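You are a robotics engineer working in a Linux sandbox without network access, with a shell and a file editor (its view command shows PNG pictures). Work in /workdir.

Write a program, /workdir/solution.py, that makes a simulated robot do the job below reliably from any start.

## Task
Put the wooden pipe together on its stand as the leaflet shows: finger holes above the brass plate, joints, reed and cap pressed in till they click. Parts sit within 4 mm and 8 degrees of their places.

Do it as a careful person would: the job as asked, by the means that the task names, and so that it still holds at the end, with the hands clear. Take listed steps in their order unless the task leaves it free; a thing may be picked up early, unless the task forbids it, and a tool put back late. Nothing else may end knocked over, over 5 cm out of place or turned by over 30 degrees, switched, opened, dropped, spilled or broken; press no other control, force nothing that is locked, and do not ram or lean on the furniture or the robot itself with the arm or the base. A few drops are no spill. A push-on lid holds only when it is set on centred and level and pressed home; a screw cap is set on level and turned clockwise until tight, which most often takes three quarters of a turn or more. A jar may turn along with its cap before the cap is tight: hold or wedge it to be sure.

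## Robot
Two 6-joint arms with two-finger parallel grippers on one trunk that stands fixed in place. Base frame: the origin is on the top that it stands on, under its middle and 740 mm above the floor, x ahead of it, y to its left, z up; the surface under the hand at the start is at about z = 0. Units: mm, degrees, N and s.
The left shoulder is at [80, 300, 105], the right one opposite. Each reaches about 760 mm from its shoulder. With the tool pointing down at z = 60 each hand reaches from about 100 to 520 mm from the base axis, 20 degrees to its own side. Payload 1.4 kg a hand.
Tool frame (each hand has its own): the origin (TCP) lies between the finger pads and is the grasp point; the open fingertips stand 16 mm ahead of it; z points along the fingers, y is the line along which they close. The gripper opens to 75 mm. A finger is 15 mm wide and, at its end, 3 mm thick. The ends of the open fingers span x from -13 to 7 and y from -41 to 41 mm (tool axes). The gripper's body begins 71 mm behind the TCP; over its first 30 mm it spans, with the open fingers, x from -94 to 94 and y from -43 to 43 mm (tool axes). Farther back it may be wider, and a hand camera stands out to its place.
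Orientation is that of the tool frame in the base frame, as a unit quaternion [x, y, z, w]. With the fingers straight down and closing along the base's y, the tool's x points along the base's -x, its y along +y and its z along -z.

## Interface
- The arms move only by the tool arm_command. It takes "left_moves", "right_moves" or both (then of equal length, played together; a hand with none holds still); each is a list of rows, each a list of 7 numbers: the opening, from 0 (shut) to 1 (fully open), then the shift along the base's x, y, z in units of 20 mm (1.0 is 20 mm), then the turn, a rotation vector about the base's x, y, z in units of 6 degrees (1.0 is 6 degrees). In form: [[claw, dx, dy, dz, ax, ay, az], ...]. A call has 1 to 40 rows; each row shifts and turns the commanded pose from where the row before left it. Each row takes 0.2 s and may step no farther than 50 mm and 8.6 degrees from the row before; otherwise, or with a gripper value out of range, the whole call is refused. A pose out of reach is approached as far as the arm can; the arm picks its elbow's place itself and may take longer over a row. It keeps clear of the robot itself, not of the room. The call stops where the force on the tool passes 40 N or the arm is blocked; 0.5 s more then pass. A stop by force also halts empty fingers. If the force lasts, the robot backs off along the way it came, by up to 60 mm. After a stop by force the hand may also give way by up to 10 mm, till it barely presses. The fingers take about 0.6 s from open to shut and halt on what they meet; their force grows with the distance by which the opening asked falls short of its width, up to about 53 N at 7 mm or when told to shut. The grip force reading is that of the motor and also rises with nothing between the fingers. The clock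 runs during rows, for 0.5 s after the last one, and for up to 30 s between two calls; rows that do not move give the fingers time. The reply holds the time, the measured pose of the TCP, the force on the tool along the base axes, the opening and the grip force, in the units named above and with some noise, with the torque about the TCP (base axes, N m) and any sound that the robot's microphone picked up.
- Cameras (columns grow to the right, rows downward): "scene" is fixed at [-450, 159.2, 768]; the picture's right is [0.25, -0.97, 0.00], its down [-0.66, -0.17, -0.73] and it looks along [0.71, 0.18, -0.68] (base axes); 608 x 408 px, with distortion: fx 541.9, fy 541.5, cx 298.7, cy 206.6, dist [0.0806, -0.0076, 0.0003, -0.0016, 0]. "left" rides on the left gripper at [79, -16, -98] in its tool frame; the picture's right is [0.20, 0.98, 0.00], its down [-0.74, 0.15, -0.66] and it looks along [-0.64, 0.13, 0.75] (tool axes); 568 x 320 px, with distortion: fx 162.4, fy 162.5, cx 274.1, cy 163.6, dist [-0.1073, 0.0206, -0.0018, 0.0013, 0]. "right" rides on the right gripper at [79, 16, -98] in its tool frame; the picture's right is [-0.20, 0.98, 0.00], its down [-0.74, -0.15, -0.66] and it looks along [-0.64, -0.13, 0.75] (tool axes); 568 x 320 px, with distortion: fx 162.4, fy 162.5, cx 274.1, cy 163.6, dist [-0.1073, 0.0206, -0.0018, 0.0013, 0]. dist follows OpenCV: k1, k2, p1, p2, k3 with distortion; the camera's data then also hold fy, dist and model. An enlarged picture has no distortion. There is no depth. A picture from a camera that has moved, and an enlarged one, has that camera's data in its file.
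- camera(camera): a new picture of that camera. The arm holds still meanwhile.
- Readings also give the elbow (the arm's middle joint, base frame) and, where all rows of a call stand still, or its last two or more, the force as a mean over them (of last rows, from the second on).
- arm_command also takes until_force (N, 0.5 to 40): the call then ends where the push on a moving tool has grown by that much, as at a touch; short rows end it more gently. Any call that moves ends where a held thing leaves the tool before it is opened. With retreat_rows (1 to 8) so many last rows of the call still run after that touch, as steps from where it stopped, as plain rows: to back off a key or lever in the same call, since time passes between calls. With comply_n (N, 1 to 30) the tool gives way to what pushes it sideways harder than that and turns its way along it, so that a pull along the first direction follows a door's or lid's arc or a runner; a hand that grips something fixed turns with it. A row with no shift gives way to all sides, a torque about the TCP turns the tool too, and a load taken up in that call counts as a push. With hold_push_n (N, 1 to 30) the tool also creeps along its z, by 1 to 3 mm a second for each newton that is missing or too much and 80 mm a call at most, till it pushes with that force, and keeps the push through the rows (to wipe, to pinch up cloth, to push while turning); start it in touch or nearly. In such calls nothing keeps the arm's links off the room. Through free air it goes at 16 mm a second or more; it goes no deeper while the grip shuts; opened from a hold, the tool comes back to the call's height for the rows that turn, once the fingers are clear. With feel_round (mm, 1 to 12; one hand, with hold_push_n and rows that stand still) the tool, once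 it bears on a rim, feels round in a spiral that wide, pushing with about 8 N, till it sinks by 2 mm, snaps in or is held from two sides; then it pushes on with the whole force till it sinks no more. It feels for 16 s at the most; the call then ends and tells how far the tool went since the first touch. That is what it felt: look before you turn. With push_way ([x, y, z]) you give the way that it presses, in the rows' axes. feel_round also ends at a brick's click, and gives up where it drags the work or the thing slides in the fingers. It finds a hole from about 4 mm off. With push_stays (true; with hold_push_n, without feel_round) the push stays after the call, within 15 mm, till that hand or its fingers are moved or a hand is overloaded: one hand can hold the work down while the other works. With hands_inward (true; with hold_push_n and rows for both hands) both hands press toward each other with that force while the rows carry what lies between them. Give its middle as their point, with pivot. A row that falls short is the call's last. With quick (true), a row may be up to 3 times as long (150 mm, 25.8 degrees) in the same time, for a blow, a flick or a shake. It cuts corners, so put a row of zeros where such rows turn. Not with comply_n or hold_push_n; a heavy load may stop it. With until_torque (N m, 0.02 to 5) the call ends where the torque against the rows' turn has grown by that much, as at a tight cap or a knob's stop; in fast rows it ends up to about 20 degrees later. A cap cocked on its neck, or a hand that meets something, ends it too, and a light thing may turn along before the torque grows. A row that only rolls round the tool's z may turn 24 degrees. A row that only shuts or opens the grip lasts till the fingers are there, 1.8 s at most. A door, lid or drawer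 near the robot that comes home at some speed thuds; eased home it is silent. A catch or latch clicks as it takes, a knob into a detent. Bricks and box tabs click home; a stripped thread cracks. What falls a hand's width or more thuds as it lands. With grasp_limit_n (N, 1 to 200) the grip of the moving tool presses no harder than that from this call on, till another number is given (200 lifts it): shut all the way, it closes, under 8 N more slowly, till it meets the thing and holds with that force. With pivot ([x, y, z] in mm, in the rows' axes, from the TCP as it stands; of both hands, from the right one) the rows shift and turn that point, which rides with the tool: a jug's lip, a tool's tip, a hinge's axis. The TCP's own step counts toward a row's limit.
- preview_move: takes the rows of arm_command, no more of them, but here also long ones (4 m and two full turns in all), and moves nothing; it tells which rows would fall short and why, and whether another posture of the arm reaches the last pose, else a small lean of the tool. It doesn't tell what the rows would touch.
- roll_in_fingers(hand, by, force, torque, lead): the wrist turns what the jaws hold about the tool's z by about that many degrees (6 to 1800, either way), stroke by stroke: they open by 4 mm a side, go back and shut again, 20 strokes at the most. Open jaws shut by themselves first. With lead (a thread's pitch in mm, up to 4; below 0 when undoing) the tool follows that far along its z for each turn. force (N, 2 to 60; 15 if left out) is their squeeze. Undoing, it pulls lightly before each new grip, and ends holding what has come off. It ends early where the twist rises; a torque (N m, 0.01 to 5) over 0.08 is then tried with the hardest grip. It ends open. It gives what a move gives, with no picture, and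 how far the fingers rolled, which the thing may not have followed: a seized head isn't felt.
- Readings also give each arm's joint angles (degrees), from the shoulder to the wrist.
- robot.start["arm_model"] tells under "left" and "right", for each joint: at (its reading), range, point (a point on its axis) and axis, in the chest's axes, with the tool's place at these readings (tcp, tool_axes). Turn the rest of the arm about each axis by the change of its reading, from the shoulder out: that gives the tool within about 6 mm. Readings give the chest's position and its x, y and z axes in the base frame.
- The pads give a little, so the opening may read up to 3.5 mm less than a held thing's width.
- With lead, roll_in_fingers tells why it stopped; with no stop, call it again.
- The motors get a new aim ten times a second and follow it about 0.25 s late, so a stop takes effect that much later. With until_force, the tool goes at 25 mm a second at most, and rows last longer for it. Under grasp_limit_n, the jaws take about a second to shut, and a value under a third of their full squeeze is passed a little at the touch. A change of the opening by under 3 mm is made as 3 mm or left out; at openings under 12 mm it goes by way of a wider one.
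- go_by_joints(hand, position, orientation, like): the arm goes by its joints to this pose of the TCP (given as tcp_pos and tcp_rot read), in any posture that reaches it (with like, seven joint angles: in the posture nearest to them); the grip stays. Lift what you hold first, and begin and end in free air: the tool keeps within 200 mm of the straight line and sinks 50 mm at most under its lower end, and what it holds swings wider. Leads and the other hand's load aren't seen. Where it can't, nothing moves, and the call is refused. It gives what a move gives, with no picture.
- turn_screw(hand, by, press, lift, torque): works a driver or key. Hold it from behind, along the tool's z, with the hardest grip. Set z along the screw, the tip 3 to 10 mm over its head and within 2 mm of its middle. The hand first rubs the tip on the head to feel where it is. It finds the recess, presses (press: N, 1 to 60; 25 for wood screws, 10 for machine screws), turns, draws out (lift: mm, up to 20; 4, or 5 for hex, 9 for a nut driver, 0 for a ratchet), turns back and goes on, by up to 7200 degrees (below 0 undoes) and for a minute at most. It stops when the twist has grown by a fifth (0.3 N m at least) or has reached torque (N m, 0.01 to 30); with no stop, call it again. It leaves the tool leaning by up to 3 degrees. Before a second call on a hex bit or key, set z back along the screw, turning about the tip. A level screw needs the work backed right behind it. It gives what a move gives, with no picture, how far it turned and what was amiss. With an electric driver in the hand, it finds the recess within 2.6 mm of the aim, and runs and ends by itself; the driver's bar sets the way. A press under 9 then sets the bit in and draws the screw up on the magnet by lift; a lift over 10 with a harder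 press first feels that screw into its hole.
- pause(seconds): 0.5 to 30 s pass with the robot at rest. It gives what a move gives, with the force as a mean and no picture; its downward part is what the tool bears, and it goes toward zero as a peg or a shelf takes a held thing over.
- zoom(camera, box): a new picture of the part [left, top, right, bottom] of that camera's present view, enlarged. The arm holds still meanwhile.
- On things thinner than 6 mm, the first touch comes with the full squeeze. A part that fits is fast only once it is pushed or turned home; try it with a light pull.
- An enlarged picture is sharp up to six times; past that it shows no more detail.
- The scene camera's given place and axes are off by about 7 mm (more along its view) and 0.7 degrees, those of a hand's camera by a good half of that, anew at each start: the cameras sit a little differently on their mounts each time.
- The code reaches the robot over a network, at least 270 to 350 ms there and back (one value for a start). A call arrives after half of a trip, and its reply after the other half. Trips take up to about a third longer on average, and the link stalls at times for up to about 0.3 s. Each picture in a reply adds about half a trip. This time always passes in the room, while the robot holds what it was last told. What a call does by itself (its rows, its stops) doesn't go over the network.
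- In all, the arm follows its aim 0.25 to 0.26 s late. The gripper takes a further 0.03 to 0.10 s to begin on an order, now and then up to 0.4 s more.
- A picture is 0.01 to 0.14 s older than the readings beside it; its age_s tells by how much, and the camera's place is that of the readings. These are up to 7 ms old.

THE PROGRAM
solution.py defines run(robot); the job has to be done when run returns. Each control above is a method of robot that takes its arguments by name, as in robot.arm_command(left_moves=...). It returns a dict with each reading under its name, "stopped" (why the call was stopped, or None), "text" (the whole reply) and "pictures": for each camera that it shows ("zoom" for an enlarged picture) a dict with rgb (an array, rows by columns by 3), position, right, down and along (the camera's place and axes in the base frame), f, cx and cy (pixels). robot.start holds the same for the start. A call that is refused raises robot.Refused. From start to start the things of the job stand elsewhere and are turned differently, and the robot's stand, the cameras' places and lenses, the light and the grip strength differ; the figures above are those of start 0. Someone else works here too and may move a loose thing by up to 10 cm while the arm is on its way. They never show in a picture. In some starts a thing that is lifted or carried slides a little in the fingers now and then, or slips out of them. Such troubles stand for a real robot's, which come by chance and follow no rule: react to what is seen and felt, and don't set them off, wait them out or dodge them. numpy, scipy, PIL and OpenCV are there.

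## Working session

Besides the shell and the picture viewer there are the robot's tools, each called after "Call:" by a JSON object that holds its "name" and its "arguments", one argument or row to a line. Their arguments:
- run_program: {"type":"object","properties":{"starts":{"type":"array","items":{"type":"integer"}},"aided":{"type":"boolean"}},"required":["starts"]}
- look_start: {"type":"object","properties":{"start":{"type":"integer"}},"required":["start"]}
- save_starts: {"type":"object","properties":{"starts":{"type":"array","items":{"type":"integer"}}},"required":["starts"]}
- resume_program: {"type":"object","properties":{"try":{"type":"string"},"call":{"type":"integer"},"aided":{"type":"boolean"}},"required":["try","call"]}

Start 0 reads:
t: 0.0
left_tcp_pos: [399.7, 297.7, 118.5]
left_tcp_rot: [-0.001, 1.0, -0.002, 0.003]
left_ft_force: [-0.7, 1.1, -0.3]
left_moment: [-0.02, 0.0, 0.03]
left_width: 74.9
left_grasp_force: 0.1
left_joint angles: [0.3, 24.7, 0.0, 75.8, 79.1, 89.8, 0.4]
left_elbow: [190.1, 298.9, 345.0]
right_tcp_pos: [299.7, -242.7, 130.8]
right_tcp_rot: [-0.002, 1.0, 0.0, -0.001]
right_ft_force: [-0.2, 0.7, 0.3]
right_moment: [0.03, 0.0, 0.0]
right_width: 74.9
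right_grasp_force: 0.0
right_joint angles: [11.4, 3.8, 0.0, 99.4, 76.9, 90.0, 11.2]
right_elbow: [97.0, -293.0, 367.9]
chest position: [0.2, 0.0, 104.9]
chest axes: [[1.0, 0.0, 0.0], [0.0, 1.0, 0.0], [0.0, 0.0, 1.0]]
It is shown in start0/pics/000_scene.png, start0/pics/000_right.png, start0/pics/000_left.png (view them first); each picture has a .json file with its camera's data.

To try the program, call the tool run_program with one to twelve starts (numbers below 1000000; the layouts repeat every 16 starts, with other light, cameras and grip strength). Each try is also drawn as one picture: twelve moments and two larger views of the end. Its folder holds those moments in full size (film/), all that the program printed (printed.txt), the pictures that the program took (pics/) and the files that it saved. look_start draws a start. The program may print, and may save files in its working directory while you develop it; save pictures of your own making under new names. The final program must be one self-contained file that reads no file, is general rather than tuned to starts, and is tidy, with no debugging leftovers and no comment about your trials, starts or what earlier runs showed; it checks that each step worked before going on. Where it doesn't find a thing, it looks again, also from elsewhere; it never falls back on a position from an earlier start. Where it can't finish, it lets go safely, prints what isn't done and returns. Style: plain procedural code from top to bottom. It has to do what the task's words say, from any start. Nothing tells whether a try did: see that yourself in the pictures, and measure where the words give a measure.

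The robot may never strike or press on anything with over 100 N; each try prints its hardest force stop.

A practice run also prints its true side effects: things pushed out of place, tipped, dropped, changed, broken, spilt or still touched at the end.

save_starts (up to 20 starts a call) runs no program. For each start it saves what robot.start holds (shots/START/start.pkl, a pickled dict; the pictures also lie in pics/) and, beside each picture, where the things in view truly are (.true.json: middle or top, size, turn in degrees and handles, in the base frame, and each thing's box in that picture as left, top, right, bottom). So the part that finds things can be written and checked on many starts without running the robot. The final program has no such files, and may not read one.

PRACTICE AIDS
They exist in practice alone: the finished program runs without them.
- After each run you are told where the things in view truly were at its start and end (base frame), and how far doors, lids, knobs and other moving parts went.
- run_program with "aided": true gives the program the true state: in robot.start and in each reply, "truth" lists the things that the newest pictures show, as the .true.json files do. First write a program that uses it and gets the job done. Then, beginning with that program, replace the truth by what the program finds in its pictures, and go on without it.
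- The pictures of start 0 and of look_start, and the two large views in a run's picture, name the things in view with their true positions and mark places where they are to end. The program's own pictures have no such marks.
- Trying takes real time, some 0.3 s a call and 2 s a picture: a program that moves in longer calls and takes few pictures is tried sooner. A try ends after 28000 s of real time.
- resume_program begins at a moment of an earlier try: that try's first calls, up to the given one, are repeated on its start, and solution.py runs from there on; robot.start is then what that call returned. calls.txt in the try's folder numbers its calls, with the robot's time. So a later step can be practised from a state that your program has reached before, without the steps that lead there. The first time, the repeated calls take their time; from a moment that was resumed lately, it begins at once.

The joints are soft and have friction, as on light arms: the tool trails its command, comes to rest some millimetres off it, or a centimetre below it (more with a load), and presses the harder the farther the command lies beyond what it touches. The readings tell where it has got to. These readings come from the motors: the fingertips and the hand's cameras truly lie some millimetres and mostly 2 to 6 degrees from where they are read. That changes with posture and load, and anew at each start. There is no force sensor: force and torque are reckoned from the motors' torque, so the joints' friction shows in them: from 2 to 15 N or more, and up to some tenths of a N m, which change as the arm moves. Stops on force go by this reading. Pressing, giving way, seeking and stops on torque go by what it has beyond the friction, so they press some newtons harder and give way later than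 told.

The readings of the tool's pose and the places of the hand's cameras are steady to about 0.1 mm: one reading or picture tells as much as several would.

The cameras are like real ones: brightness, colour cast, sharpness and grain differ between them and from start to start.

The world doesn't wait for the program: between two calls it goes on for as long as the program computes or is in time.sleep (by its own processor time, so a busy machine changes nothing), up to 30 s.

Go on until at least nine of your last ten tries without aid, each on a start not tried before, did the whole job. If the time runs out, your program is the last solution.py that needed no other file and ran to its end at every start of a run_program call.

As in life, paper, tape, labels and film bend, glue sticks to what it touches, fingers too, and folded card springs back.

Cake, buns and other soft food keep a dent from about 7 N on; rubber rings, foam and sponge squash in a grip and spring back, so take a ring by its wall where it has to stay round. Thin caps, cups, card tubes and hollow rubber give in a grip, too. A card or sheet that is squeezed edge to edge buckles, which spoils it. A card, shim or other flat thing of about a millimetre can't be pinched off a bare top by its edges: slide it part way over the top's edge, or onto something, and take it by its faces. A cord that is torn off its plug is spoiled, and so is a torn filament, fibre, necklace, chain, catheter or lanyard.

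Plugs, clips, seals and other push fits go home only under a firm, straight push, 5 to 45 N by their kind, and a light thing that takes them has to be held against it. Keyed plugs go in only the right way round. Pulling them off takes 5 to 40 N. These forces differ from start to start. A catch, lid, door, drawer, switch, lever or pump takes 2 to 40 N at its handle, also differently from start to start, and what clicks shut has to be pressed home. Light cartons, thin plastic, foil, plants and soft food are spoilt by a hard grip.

```bash
cd /workdir; ls -laR . | head -50; cat start0/pics/*.json; nproc; python3 -V; pip list 2>/dev/null
```

```text
.:
total 16
drwxr-xr-x  4 agent agent 4096 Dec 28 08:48 .
drwxr-xr-x 22 root  root  4096 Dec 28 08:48 ..
drwxr-xr-x  2 agent agent 4096 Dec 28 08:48 pics
drwxr-xr-x  3 agent agent 4096 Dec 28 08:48 start0

./pics:
total 8
drwxr-xr-x 2 agent agent 4096 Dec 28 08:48 .
drwxr-xr-x 4 agent agent 4096 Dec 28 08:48 ..

./start0:
total 12
drwxr-xr-x 3 agent agent 4096 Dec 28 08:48 .
drwxr-xr-x 4 agent agent 4096 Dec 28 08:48 ..
drwxr-xr-x 2 agent agent 4096 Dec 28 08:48 pics

./start0/pics:
total 892
drwxr-xr-x 2 agent agent   4096 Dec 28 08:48 .
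drwxr-xr-x 3 agent agent   4096 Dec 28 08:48 ..
-rw-r--r-- 1 agent agent    272 Jan  1  1970 000_left.json
-rw-r--r-- 1 agent agent 257451 Jan  1  1970 000_left.png
-rw-r--r-- 1 agent agent    276 Jan  1  1970 000_right.json
-rw-r--r-- 1 agent agent 235028 Jan  1  1970 000_right.png
-rw-r--r-- 1 agent agent    272 Jan  1  1970 000_scene.json
-rw-r--r-- 1 agent agent 397239 Jan  1  1970 000_scene.png
{"position": [320.3, 281.2, 217.1], "right": [-0.205, 0.9787, -0.0037], "down": [0.7335, 0.1561, 0.6614], "along": [0.6479, 0.1329, -0.75], "f": 162.4, "cx": 274.1, "cy": 163.6, "fy": 162.5, "dist": [-0.1073, 0.0206, -0.0018, 0.0013, 0], "model": "radial", "age_s": 0.106}{"position": [221.4, -227.7, 228.6], "right": [0.1991, 0.9799, 0.0004], "down": [0.7403, -0.1507, 0.6551], "along": [0.6421, -0.1301, -0.7555], "f": 162.4, "cx": 274.1, "cy": 163.6, "fy": 162.5, "dist": [-0.1073, 0.0206, -0.0018, 0.0013, 0], "model": "radial", "age_s": 0.115}{"position": [-450.0, 159.2, 768.0], "right": [0.249, -0.9685, 0.0], "down": [-0.6587, -0.1694, -0.7331], "along": [0.71, 0.1826, -0.6801], "f": 541.9, "cx": 298.7, "cy": 206.6, "fy": 541.5, "dist": [0.0806, -0.0076, 0.0003, -0.0016, 0], "model": "radial", "age_s": 0.103}2
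Python 3.13.15
```

View /workdir/start0/pics/000_scene.png

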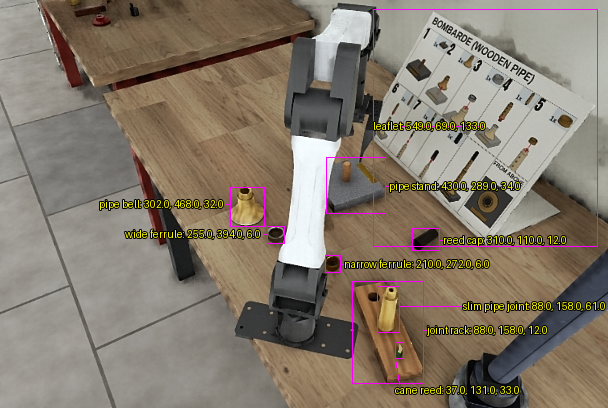

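View /workdir/start0/pics/000_right.png

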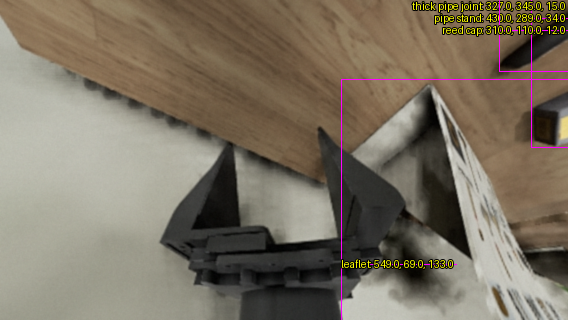

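View /workdir/start0/pics/000_left.png

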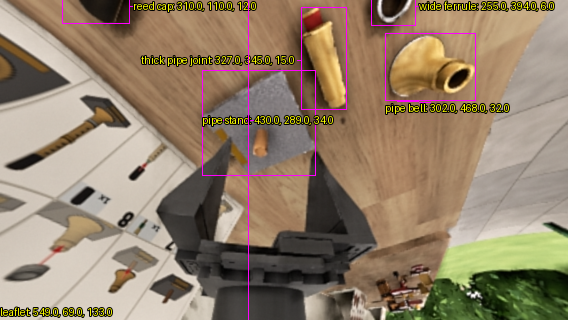

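Call:
{"name": "save_starts", "arguments": {
  "starts": [0,1,2,3,4,5,6,7,8,9,10,11,12,13,14,15]
}}

```text
shots/0: start.pkl, pics/000_scene.true.json, pics/000_right.true.json, pics/000_left.true.json
shots/1: start.pkl, pics/000_scene.true.json, pics/000_right.true.json, pics/000_left.true.json
shots/2: start.pkl, pics/000_scene.true.json, pics/000_right.true.json, pics/000_left.true.json
shots/3: start.pkl, pics/000_scene.true.json, pics/000_right.true.json, pics/000_left.true.json
shots/4: start.pkl, pics/000_scene.true.json, pics/000_right.true.json, pics/000_left.true.json
shots/5: start.pkl, pics/000_scene.true.json, pics/000_right.true.json, pics/000_left.true.json
shots/6: start.pkl, pics/000_scene.true.json, pics/000_right.true.json, pics/000_left.true.json
shots/7: start.pkl, pics/000_scene.true.json, pics/000_right.true.json, pics/000_left.true.json
shots/8: start.pkl, pics/000_scene.true.json, pics/000_right.true.json, pics/000_left.true.json
shots/9: start.pkl, pics/000_scene.true.json, pics/000_right.true.json, pics/000_left.true.json
shots/10: start.pkl, pics/000_scene.true.json, pics/000_right.true.json, pics/000_left.true.json
shots/11: start.pkl, pics/000_scene.true.json, pics/000_right.true.json, pics/000_left.true.json
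shots/12: start.pkl, pics/000_scene.true.json, pics/000_right.true.json, pics/000_left.true.json
shots/13: start.pkl, pics/000_scene.true.json, pics/000_right.true.json, pics/000_left.true.json
shots/14: start.pkl, pics/000_scene.true.json, pics/000_right.true.json, pics/000_left.true.json
shots/15: start.pkl, pics/000_scene.true.json, pics/000_right.true.json, pics/000_left.true.json
```

```bash
cd /workdir; cat > solution.py <<'EOF'
import numpy as np
def run(robot):
    print({k:v for k,v in robot.start.items() if k not in ('pictures',)})
    for box in ([370,5,600,250],[400,10,520,110],[480,60,600,160],[375,80,495,180],[440,140,560,240],[320,150,400,215],[220,175,300,250],[345,275,435,390],[395,215,455,260]):
        r=robot.zoom(camera='scene',box=box)
        p=r['pictures']['zoom']
        print(p['rgb'].shape,{k:v for k,v in p.items() if k!='rgb'})
    print(r['text'])
    print(r.keys())
EOF
```

```text
(no output)
```

Call:
{"name": "run_program", "arguments": {
  "starts": [0],
  "aided": true
}}

```text
start 0: the program ran to its end; ended at 5 s after 9 calls; force stops 0; side effects: none; picture: runs/002_start0/film.png
truly, at the start (base frame, mm): pipe stand middle [430.0, 289.0, 34.0], turned 40.0 degrees; pipe bell middle [302.0, 468.0, 32.0], turned -152.0 degrees; wide ferrule middle [255.0, 394.0, 6.0], turned -4.0 degrees; narrow ferrule middle [210.0, 272.0, 6.0], turned 60.0 degrees; thick pipe joint middle [327.0, 345.0, 15.0], turned -47.0 degrees; slim pipe joint middle [88.0, 158.0, 61.0], turned 173.0 degrees; cane reed middle [37.0, 131.0, 33.0], turned -152.0 degrees; reed cap middle [310.0, 110.0, 12.0], turned -37.0 degrees; leaflet middle [549.0, 69.0, 133.0], turned -137.0 degrees; joint rack middle [88.0, 158.0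, 12.0], turned -152.0 degrees
truly, at the end (base frame, mm): pipe stand middle [430.0, 289.0, 34.0], turned 40.0 degrees; pipe bell middle [302.0, 468.0, 32.0], turned -152.0 degrees; wide ferrule middle [255.0, 394.0, 6.0], turned -4.0 degrees; narrow ferrule middle [210.0, 272.0, 6.0], turned 60.0 degrees; thick pipe joint middle [327.0, 345.0, 15.0], turned -47.0 degrees; slim pipe joint middle [88.0, 158.0, 61.0], turned 173.0 degrees; cane reed middle [37.0, 131.0, 33.0], turned -152.0 degrees; reed cap middle [310.0, 110.0, 12.0], turned -37.0 degrees; leaflet middle [549.0, 69.0, 133.0], turned -137.0 degrees; joint rack middle [88.0, 158.0, 12.0], turned -152.0 degrees
 -242.8, 25.6], 'tool_axes': [[-1.0, -0.0031, 0.0026], [-0.0031, 1.0, -0.0002], [-0.0026, -0.0002, -1.0]]}}}
(410, 608, 3) {'position': array([-450. ,  159.2,  768. ]), 'right': array([ 0.249 , -0.9685,  0.    ]), 'down': array([-0.6587, -0.1694, -0.7331]), 'along': array([ 0.71  ,  0.1826, -0.6801]), 'f': 913.9, 'cx': 94.4, 'cy': 336.4, 'age_s': 0.103}
(410, 608, 3) {'position': array([-450. ,  159.2,  768. ]), 'right': array([ 0.249 , -0.9685,  0.    ]), 'down': array([-0.6587, -0.1694, -0.7331]), 'along': array([ 0.71  ,  0.1826, -0.6801]), 'f': 2241.2, 'cx': -355.1, 'cy': 803.8, 'age_s': 0.105}
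(410, 608, 3) {'position': array([-450. ,  159.2,  768. ]), 'right': array([ 0.249 , -0.9685,  0.    ]), 'down': array([-0.6587, -0.1694, -0.7331]), 'along': array([ 0.71  ,  0.1826, -0.6801]), 'f': 2237.6, 'cx': -649.4, 'cy': 598.1, 'age_s': 0.123}
(410, 608, 3) {'position': array([-450. ,  159.2,  768. ]), 'right': array([ 0.249 , -0.9685,  0.    ]), 'down': array([-0.6587, -0.1694, -0.7331]), 'along': array([ 0.71  ,  0.1826, -0.6801]), 'f': 2226.8, 'cx': -252.0, 'cy': 517.8, 'age_s': 0.124}
(410, 608, 3) {'position': array([-450. ,  159.2,  768. ]), 'right': array([ 0.249 , -0.9685,  0.    ]), 'down': array([-0.6587, -0.1694, -0.7331]), 'along': array([ 0.71  ,  0.1826, -0.6801]), 'f': 2230.4, 'cx': -514.8, 'cy': 272.6, 'age_s': 0.102}
(410, 608, 3) {'position': array([-450. ,  159.2,  768. ]), 'right': array([ 0.249 , -0.9685,  0.    ]), 'down': array([-0.6587, -0.1694, -0.7331]), 'along': array([ 0.71  ,  0.1826, -0.6801]), 'f': 3415.7, 'cx': -81.9, 'cy': 356.5, 'age_s': 0.11}
(410, 608, 3) {'position': array([-450. ,  159.2,  768. ]), 'right': array([ 0.249 , -0.9685,  0.    ]), 'down': array([-0.6587, -0.1694, -0.7331]), 'along': array([ 0.71  ,  0.1826, -0.6801]), 'f': 2956.4, 'cx': 514.6, 'cy': 172.5, 'age_s': 0.108}
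(410, 608, 3) {'position': array([-450. ,  159.2,  768. ]), 'right': array([ 0.249 , -0.9685,  0.    ]), 'down': array([-0.6587, -0.1694, -0.7331]), 'along': array([ 0.71  ,  0.1826, -0.6801]), 'f': 1950.8, 'cx': -23.1, 'cy': -245.0, 'age_s': 0.103}
(410, 608, 3) {'position': array([-450. ,  159.2,  768. ]), 'right': array([ 0.249 , -0.9685,  0.    ]), 'down': array([-0.6587, -0.1694, -0.7331]), 'along': array([ 0.71  ,  0.1826, -0.6801]), 'f': 4937.8, 'cx': -842.0, 'cy': -76.0, 'age_s': 0.101}
9.11 times; it has an f, cx and cy of its own
dict_keys(['stopped', 'text', '9.11 times; it has an f, cx and cy of its own', 'truth', 'pictures'])
```

```bash
cd /workdir; ls -R runs/002_start0; cat runs/002_start0/printed.txt | head -5; cat runs/002_start0/calls.txt; python3 -c "
import json
print(json.dumps(json.load(open('shots/0/pics/000_scene.true.json'))))"; python3 -c "
import sys
for m in ['numpy','scipy','cv2','PIL','torch','sklearn','matplotlib','numba','skimage','mujoco']:
    try:
        x=__import__(m); print(m,x.__version__)
    except Exception as e: print(m,'no')
"; which gcc g++ cc clang; free -g
```

```text
runs/002_start0:
calls.txt
film
film.png
pics
printed.txt
solution.py

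runs/002_start0/film:
00_0s.png
01_0s.png
02_0s.png
03_0s.png
04_0s.png
05_0s.png
06_5s.png
07_5s.png
08_5s.png
09_5s.png
10_5s.png
11_5s.png

runs/002_start0/pics:
000_left.json
000_left.png
000_right.json
000_right.png
000_scene.json
000_scene.png
001_zoom.json
001_zoom.png
002_zoom.json
002_zoom.png
003_zoom.json
003_zoom.png
004_zoom.json
004_zoom.png
005_zoom.json
005_zoom.png
006_zoom.json
006_zoom.png
007_zoom.json
007_zoom.png
008_zoom.json
008_zoom.png
009_zoom.json
009_zoom.png
{'stopped': None, 'text': 't: 0.0\nleft_tcp_pos: [399.7, 297.7, 118.5]\nleft_tcp_rot: [-0.001, 1.0, -0.002, 0.003]\nleft_ft_force: [-0.7, 1.1, -0.3]\nleft_moment: [-0.02, 0.0, 0.03]\nleft_width: 74.9\nleft_grasp_force: 0.1\nleft_joint angles: [0.3, 24.7, 0.0, 75.8, 79.1, 89.8, 0.4]\nleft_elbow: [190.1, 298.9, 345.0]\nright_tcp_pos: [299.7, -242.7, 130.8]\nright_tcp_rot: [-0.002, 1.0, 0.0, -0.001]\nright_ft_force: [-0.2, 0.7, 0.3]\nright_moment: [0.03, 0.0, 0.0]\nright_width: 74.9\nright_grasp_force: 0.0\nright_joint angles: [11.4, 3.8, 0.0, 99.4, 76.9, 90.0, 11.2]\nright_elbow: [97.0, -293.0, 367.9]\nchest position: [0.2, 0.0, 104.9]\nchest axes: [[1.0, 0.0, 0.0], [0.0, 1.0, 0.0], [0.0, 0.0, 1.0]]', 't': 0.0, 'left_tcp_pos': [399.7, 297.7, 118.5], 'left_tcp_rot': [-0.001, 1.0, -0.002, 0.003], 'left_ft_force': [-0.7, 1.1, -0.3], 'left_moment': [-0.02, 0.0, 0.03], 'left_width': 74.9, 'left_grasp_force': 0.1, 'left_joint angles': [0.3, 24.7, 0.0, 75.8, 79.1, 89.8, 0.4], 'left_elbow': [190.1, 298.9, 345.0], 'right_tcp_pos': [299.7, -242.7, 130.8], 'right_tcp_rot': [-0.002, 1.0, 0.0, -0.001], 'right_ft_force': [-0.2, 0.7, 0.3], 'right_moment': [0.03, 0.0, 0.0], 'right_width': 74.9, 'right_grasp_force': 0.0, 'right_joint angles': [11.4, 3.8, 0.0, 99.4, 76.9, 90.0, 11.2], 'right_elbow': [97.0,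 -293.0, 367.9], 'chest position': [0.2, 0.0, 104.9], 'chest axes': [[1.0, 0.0, 0.0], [0.0, 1.0, 0.0], [0.0, 0.0, 1.0]], 'truth': [{'name': 'pipe stand', 'centre': [430.0, 289.0, 34.0], 'size': [120.0, 120.0, 68.0], 'yaw': 40.0, 'tilt': 0, 'foot_top_z': [0.0, 68.0]}, {'name': 'pipe bell', 'centre': [302.0, 468.0, 32.0], 'size': [70.0, 70.0, 64.0], 'yaw': -152.0, 'tilt': 0, 'foot_top_z': [0.0, 64.0]}, {'name': 'wide ferrule', 'centre': [255.0, 394.0, 6.0], 'size': [34.0, 34.0, 12.0], 'yaw': -4.0, 'tilt': 0, 'foot_top_z': [0.0, 12.0]}, {'name': 'narrow ferrule', 'centre': [210.0, 272.0, 6.0], 'size': [29.0, 29.0, 12.0], 'yaw': 60.0, 'tilt': 0, 'foot_top_z': [0.0, 12.0]}, {'name': 'thick pipe joint', 'centre': [327.0, 345.0, 15.0], 'size': [31.0, 31.0, 107.0], 'yaw': -47.0, 'tilt': 91, 'foot_top_z': [-7.0, 36.0]}, {'name': 'slim pipe joint', 'centre': [88.0, 158.0, 61.0], 'size': [26.0, 26.0, 107.0], 'yaw': 173.0, 'tilt': 0, 'foot_top_z': [7.0, 114.0]}, {'name': 'cane reed', 'centre': [37.0, 131.0, 33.0], 'size': [12.0, 10.0, 43.0], 'yaw': -152.0, 'tilt': 0, 'foot_top_z': [11.0, 54.0]}, {'name': 'reed cap', 'centre': [310.0, 110.0, 12.0], 'size': [24.0, 24.0, 53.0], 'yaw': -37.0, 'tilt': 90, 'foot_top_z': [0.0, 24.0]}, {'name': 'leaflet', 'centre': [549.0, 69.0, 133.0], 'size': [420.0, 193.0, 265.0], 'yaw': -137.0, 'tilt': 0, 'foot_top_z': [0.0, 265.0]}, {'name': 'joint rack', 'centre': [88.0, 158.0, 12.0], 'size': [170.0, 56.0, 24.0], 'yaw': -152.0, 'tilt': 0, 'foot_top_z': [0.0, 24.0]}], 'arm_model': {'left': {'at': [0.28, 24.72, 0.0, 75.8, 79.13, 89.83, 0.36], 'range': [[-148.0, 173.0], [-88.0, 118.0], [0.0, 0.0], [2.0, 175.0], [-88.0, 88.0], [2.0, 178.0], [-118.0, 118.0]], 'point': [[60.0, 300.0, -40.9], [80.0, 299.9, 0.0], [80.0, 299.9, 0.0], [190.4, 299.3, 239.9], [442.2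, 298.1, 254.1], [482.2, 297.9, 180.4], [442.9, 298.0, 144.8]], 'axis': [[0.0, 0.0, -1.0], [0.0049, 1.0, 0.0], [0.0, 0.0, 0.0], [0.0049, 1.0, 0.0], [0.0049, 1.0, 0.0], [1.0, -0.0049, 0.0062], [-0.0062, 0.0031, 1.0]], 'slides': [False, False, False, False, False, False, False], 'tcp': [399.7, 297.6, 13.6], 'tool_axes': [[-1.0, -0.0014, -0.0062], [-0.0013, 1.0, -0.0031], [0.0062, -0.0031, -1.0]]}, 'right': {'at': [11.42, 3.84, 0.0, 99.39, 76.92, 89.98, 11.24], 'range': [[-148.0, 173.0], [-88.0, 118.0], [0.0, 0.0], [2.0, 175.0], [-88.0, 88.0], [2.0, 178.0], [-118.0, 118.0]], 'point': [[60.0, -300.0, -40.9], [79.6, -296.0, 0.0], [79.6, -296.0, 0.0], [96.9, -292.5, 263.4], [344.2, -242.6, 265.8], [382.7, -234.8, 191.7], [343.9, -242.6, 156.5]], 'axis': [[0.0, 0.0, 1.0], [-0.198, 0.9802, 0.0], [0.0, 0.0, 0.0], [-0.198, 0.9802, 0.0], [-0.198, 0.9802, 0.0], [-0.9802, -0.198, 0.0026], [-0.0026, -0.0002, -1.0]], 'slides': [False, False, False, False, False, False, False], 'tcp': [299.6, -242.8, 25.6], 'tool_axes': [[-1.0, -0.0031, 0.0026], [-0.0031, 1.0, -0.0002], [-0.0026, -0.0002, -1.0]]}}}
(410, 608, 3) {'position': array([-450. ,  159.2,  768. ]), 'right': array([ 0.249 , -0.9685,  0.    ]), 'down': array([-0.6587, -0.1694, -0.7331]), 'along': array([ 0.71  ,  0.1826, -0.6801]), 'f': 913.9, 'cx': 94.4, 'cy': 336.4, 'age_s': 0.103}
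(410, 608, 3) {'position': array([-450. ,  159.2,  768. ]), 'right': array([ 0.249 , -0.9685,  0.    ]), 'down': array([-0.6587, -0.1694, -0.7331]), 'along': array([ 0.71  ,  0.1826, -0.6801]), 'f': 2241.2, 'cx': -355.1, 'cy': 803.8, 'age_s': 0.105}
(410, 608, 3) {'position': array([-450. ,  159.2,  768. ]), 'right': array([ 0.249 , -0.9685,  0.    ]), 'down': array([-0.6587, -0.1694, -0.7331]), 'along': array([ 0.71  ,  0.1826, -0.6801]), 'f': 2237.6, 'cx': -649.4, 'cy': 598.1, 'age_s': 0.123}
(410, 608, 3) {'position': array([-450. ,  159.2,  768. ]), 'right': array([ 0.249 , -0.9685,  0.    ]), 'down': array([-0.6587, -0.1694, -0.7331]), 'along': array([ 0.71  ,  0.1826, -0.6801]), 'f': 2226.8, 'cx': -252.0, 'cy': 517.8, 'age_s': 0.124}
1 0.2 s zoom
2 0.7 s zoom
3 1.2 s zoom
4 1.8 s zoom
5 2.3 s zoom
6 2.8 s zoom
7 3.3 s zoom
8 3.9 s zoom
9 4.4 s zoom
{"time_s": 0.0, "things": [{"name": "pipe stand", "centre": [430.0, 289.0, 34.0], "size": [120.0, 120.0, 68.0], "yaw": 40.0, "tilt": 0, "foot_top_z": [0.0, 68.0], "box": [326, 157, 385, 213]}, {"name": "pipe bell", "centre": [302.0, 468.0, 32.0], "size": [70.0, 70.0, 64.0], "yaw": -152.0, "tilt": 0, "foot_top_z": [0.0, 64.0], "box": [230, 187, 264, 226]}, {"name": "wide ferrule", "centre": [255.0, 394.0, 6.0], "size": [34.0, 34.0, 12.0], "yaw": -4.0, "tilt": 0, "foot_top_z": [0.0, 12.0], "box": [267, 226, 284, 243]}, {"name": "narrow ferrule", "centre": [210.0, 272.0, 6.0], "size": [29.0, 29.0, 12.0], "yaw": 60.0, "tilt": 0, "foot_top_z": [0.0, 12.0], "box": [325, 255, 340, 272]}, {"name": "thick pipe joint", "centre": [327.0, 345.0, 15.0], "size": [31.0, 31.0, 107.0], "yaw": -47.0, "tilt": 91, "foot_top_z": [-7.0, 36.0]}, {"name": "slim pipe joint", "centre": [88.0, 158.0, 61.0], "size": [26.0, 26.0, 107.0], "yaw": 173.0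, "tilt": 0, "foot_top_z": [7.0, 114.0], "box": [377, 286, 399, 332]}, {"name": "cane reed", "centre": [37.0, 131.0, 33.0], "size": [12.0, 10.0, 43.0], "yaw": -152.0, "tilt": 0, "foot_top_z": [11.0, 54.0], "box": [395, 342, 403, 358]}, {"name": "reed cap", "centre": [310.0, 110.0, 12.0], "size": [24.0, 24.0, 53.0], "yaw": -37.0, "tilt": 90, "foot_top_z": [0.0, 24.0], "box": [412, 228, 439, 250]}, {"name": "leaflet", "centre": [549.0, 69.0, 133.0], "size": [420.0, 193.0, 265.0], "yaw": -137.0, "tilt": 0, "foot_top_z": [0.0, 265.0], "box": [373, 9, 597, 246]}, {"name": "joint rack", "centre": [88.0, 158.0, 12.0], "size": [170.0, 56.0, 24.0], "yaw": -152.0, "tilt": 0, "foot_top_z": [0.0, 24.0], "box": [352, 281, 423, 383]}]}
numpy 2.3.5
scipy 1.16.1
cv2 4.12.0
PIL 12.3.0
torch no
sklearn no
matplotlib no
numba no
skimage no
mujoco 3.10.0
               total        used        free      shared  buff/cache   available
Mem:               3           0           3           0           0           3
Swap:              0           0           0which: no gcc in (/usr/local/sbin:/usr/local/bin:/usr/sbin:/usr/bin:/sbin:/bin)
which: no g++ in (/usr/local/sbin:/usr/local/bin:/usr/sbin:/usr/bin:/sbin:/bin)
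which: no cc in (/usr/local/sbin:/usr/local/bin:/usr/sbin:/usr/bin:/sbin:/bin)
which: no clang in (/usr/local/sbin:/usr/local/bin:/usr/sbin:/usr/bin:/sbin:/bin)
```

View /workdir/runs/002_start0/film.png

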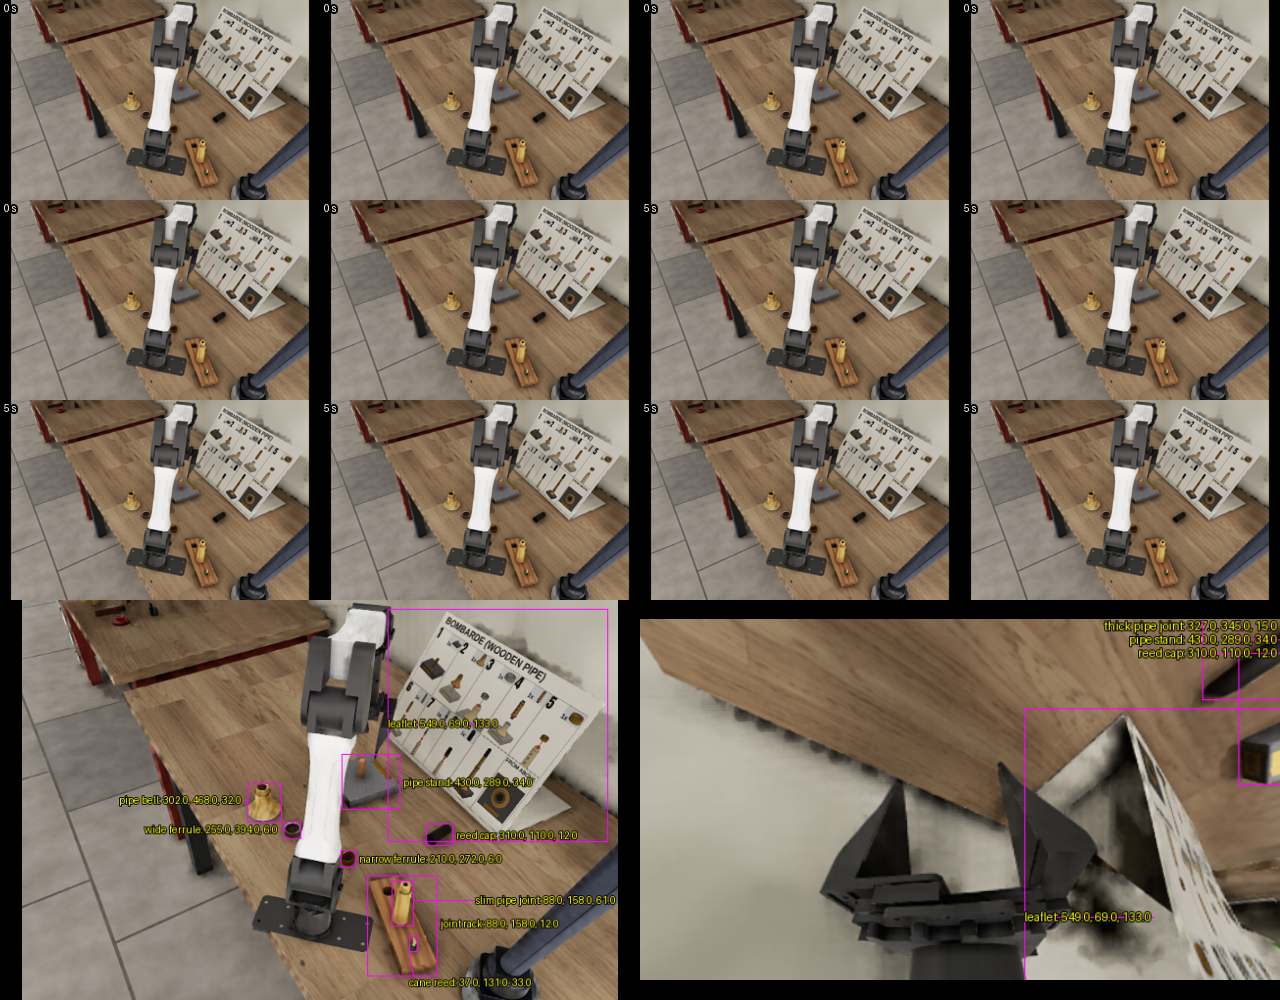

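```bash
cd /workdir; mkdir -p tmp; cat > mont.py <<'EOF'
import sys, cv2, numpy as np
def mont(files, out, cols=2, scale=1.0, labels=True):
    ims=[cv2.imread(f) if isinstance(f,str) else f for f in files]
    h=max(i.shape[0] for i in ims); w=max(i.shape[1] for i in ims)
    rows=(len(ims)+cols-1)//cols
    M=np.zeros((rows*h,cols*w,3),np.uint8)
    for k,i in enumerate(ims):
        i=i.copy()
        if labels and isinstance(files[k],str):
            cv2.putText(i,'/'.join(files[k].split('/')[-3:]).replace('/pics/',' ')[:-4],(3,14),0,0.45,(0,255,255),1)
        M[(k//cols)*h:(k//cols)*h+i.shape[0],(k%cols)*w:(k%cols)*w+i.shape[1]]=i
    if scale!=1: M=cv2.resize(M,None,fx=scale,fy=scale,interpolation=cv2.INTER_AREA if scale<1 else cv2.INTER_CUBIC)
    cv2.imwrite(out,M)
if __name__=='__main__':
    mont(sys.argv[4:],sys.argv[1],int(sys.argv[2]),float(sys.argv[3]))
EOF
python3 mont.py tmp/a.png 2 1.25 runs/002_start0/pics/00[2-5]_zoom.png; python3 mont.py tmp/b.png 2 1 runs/002_start0/pics/00[6-9]_zoom.png;  python3 mont.py tmp/c.png 1 2 runs/002_start0/pics/001_zoom.png
```

```text
(no output)
```

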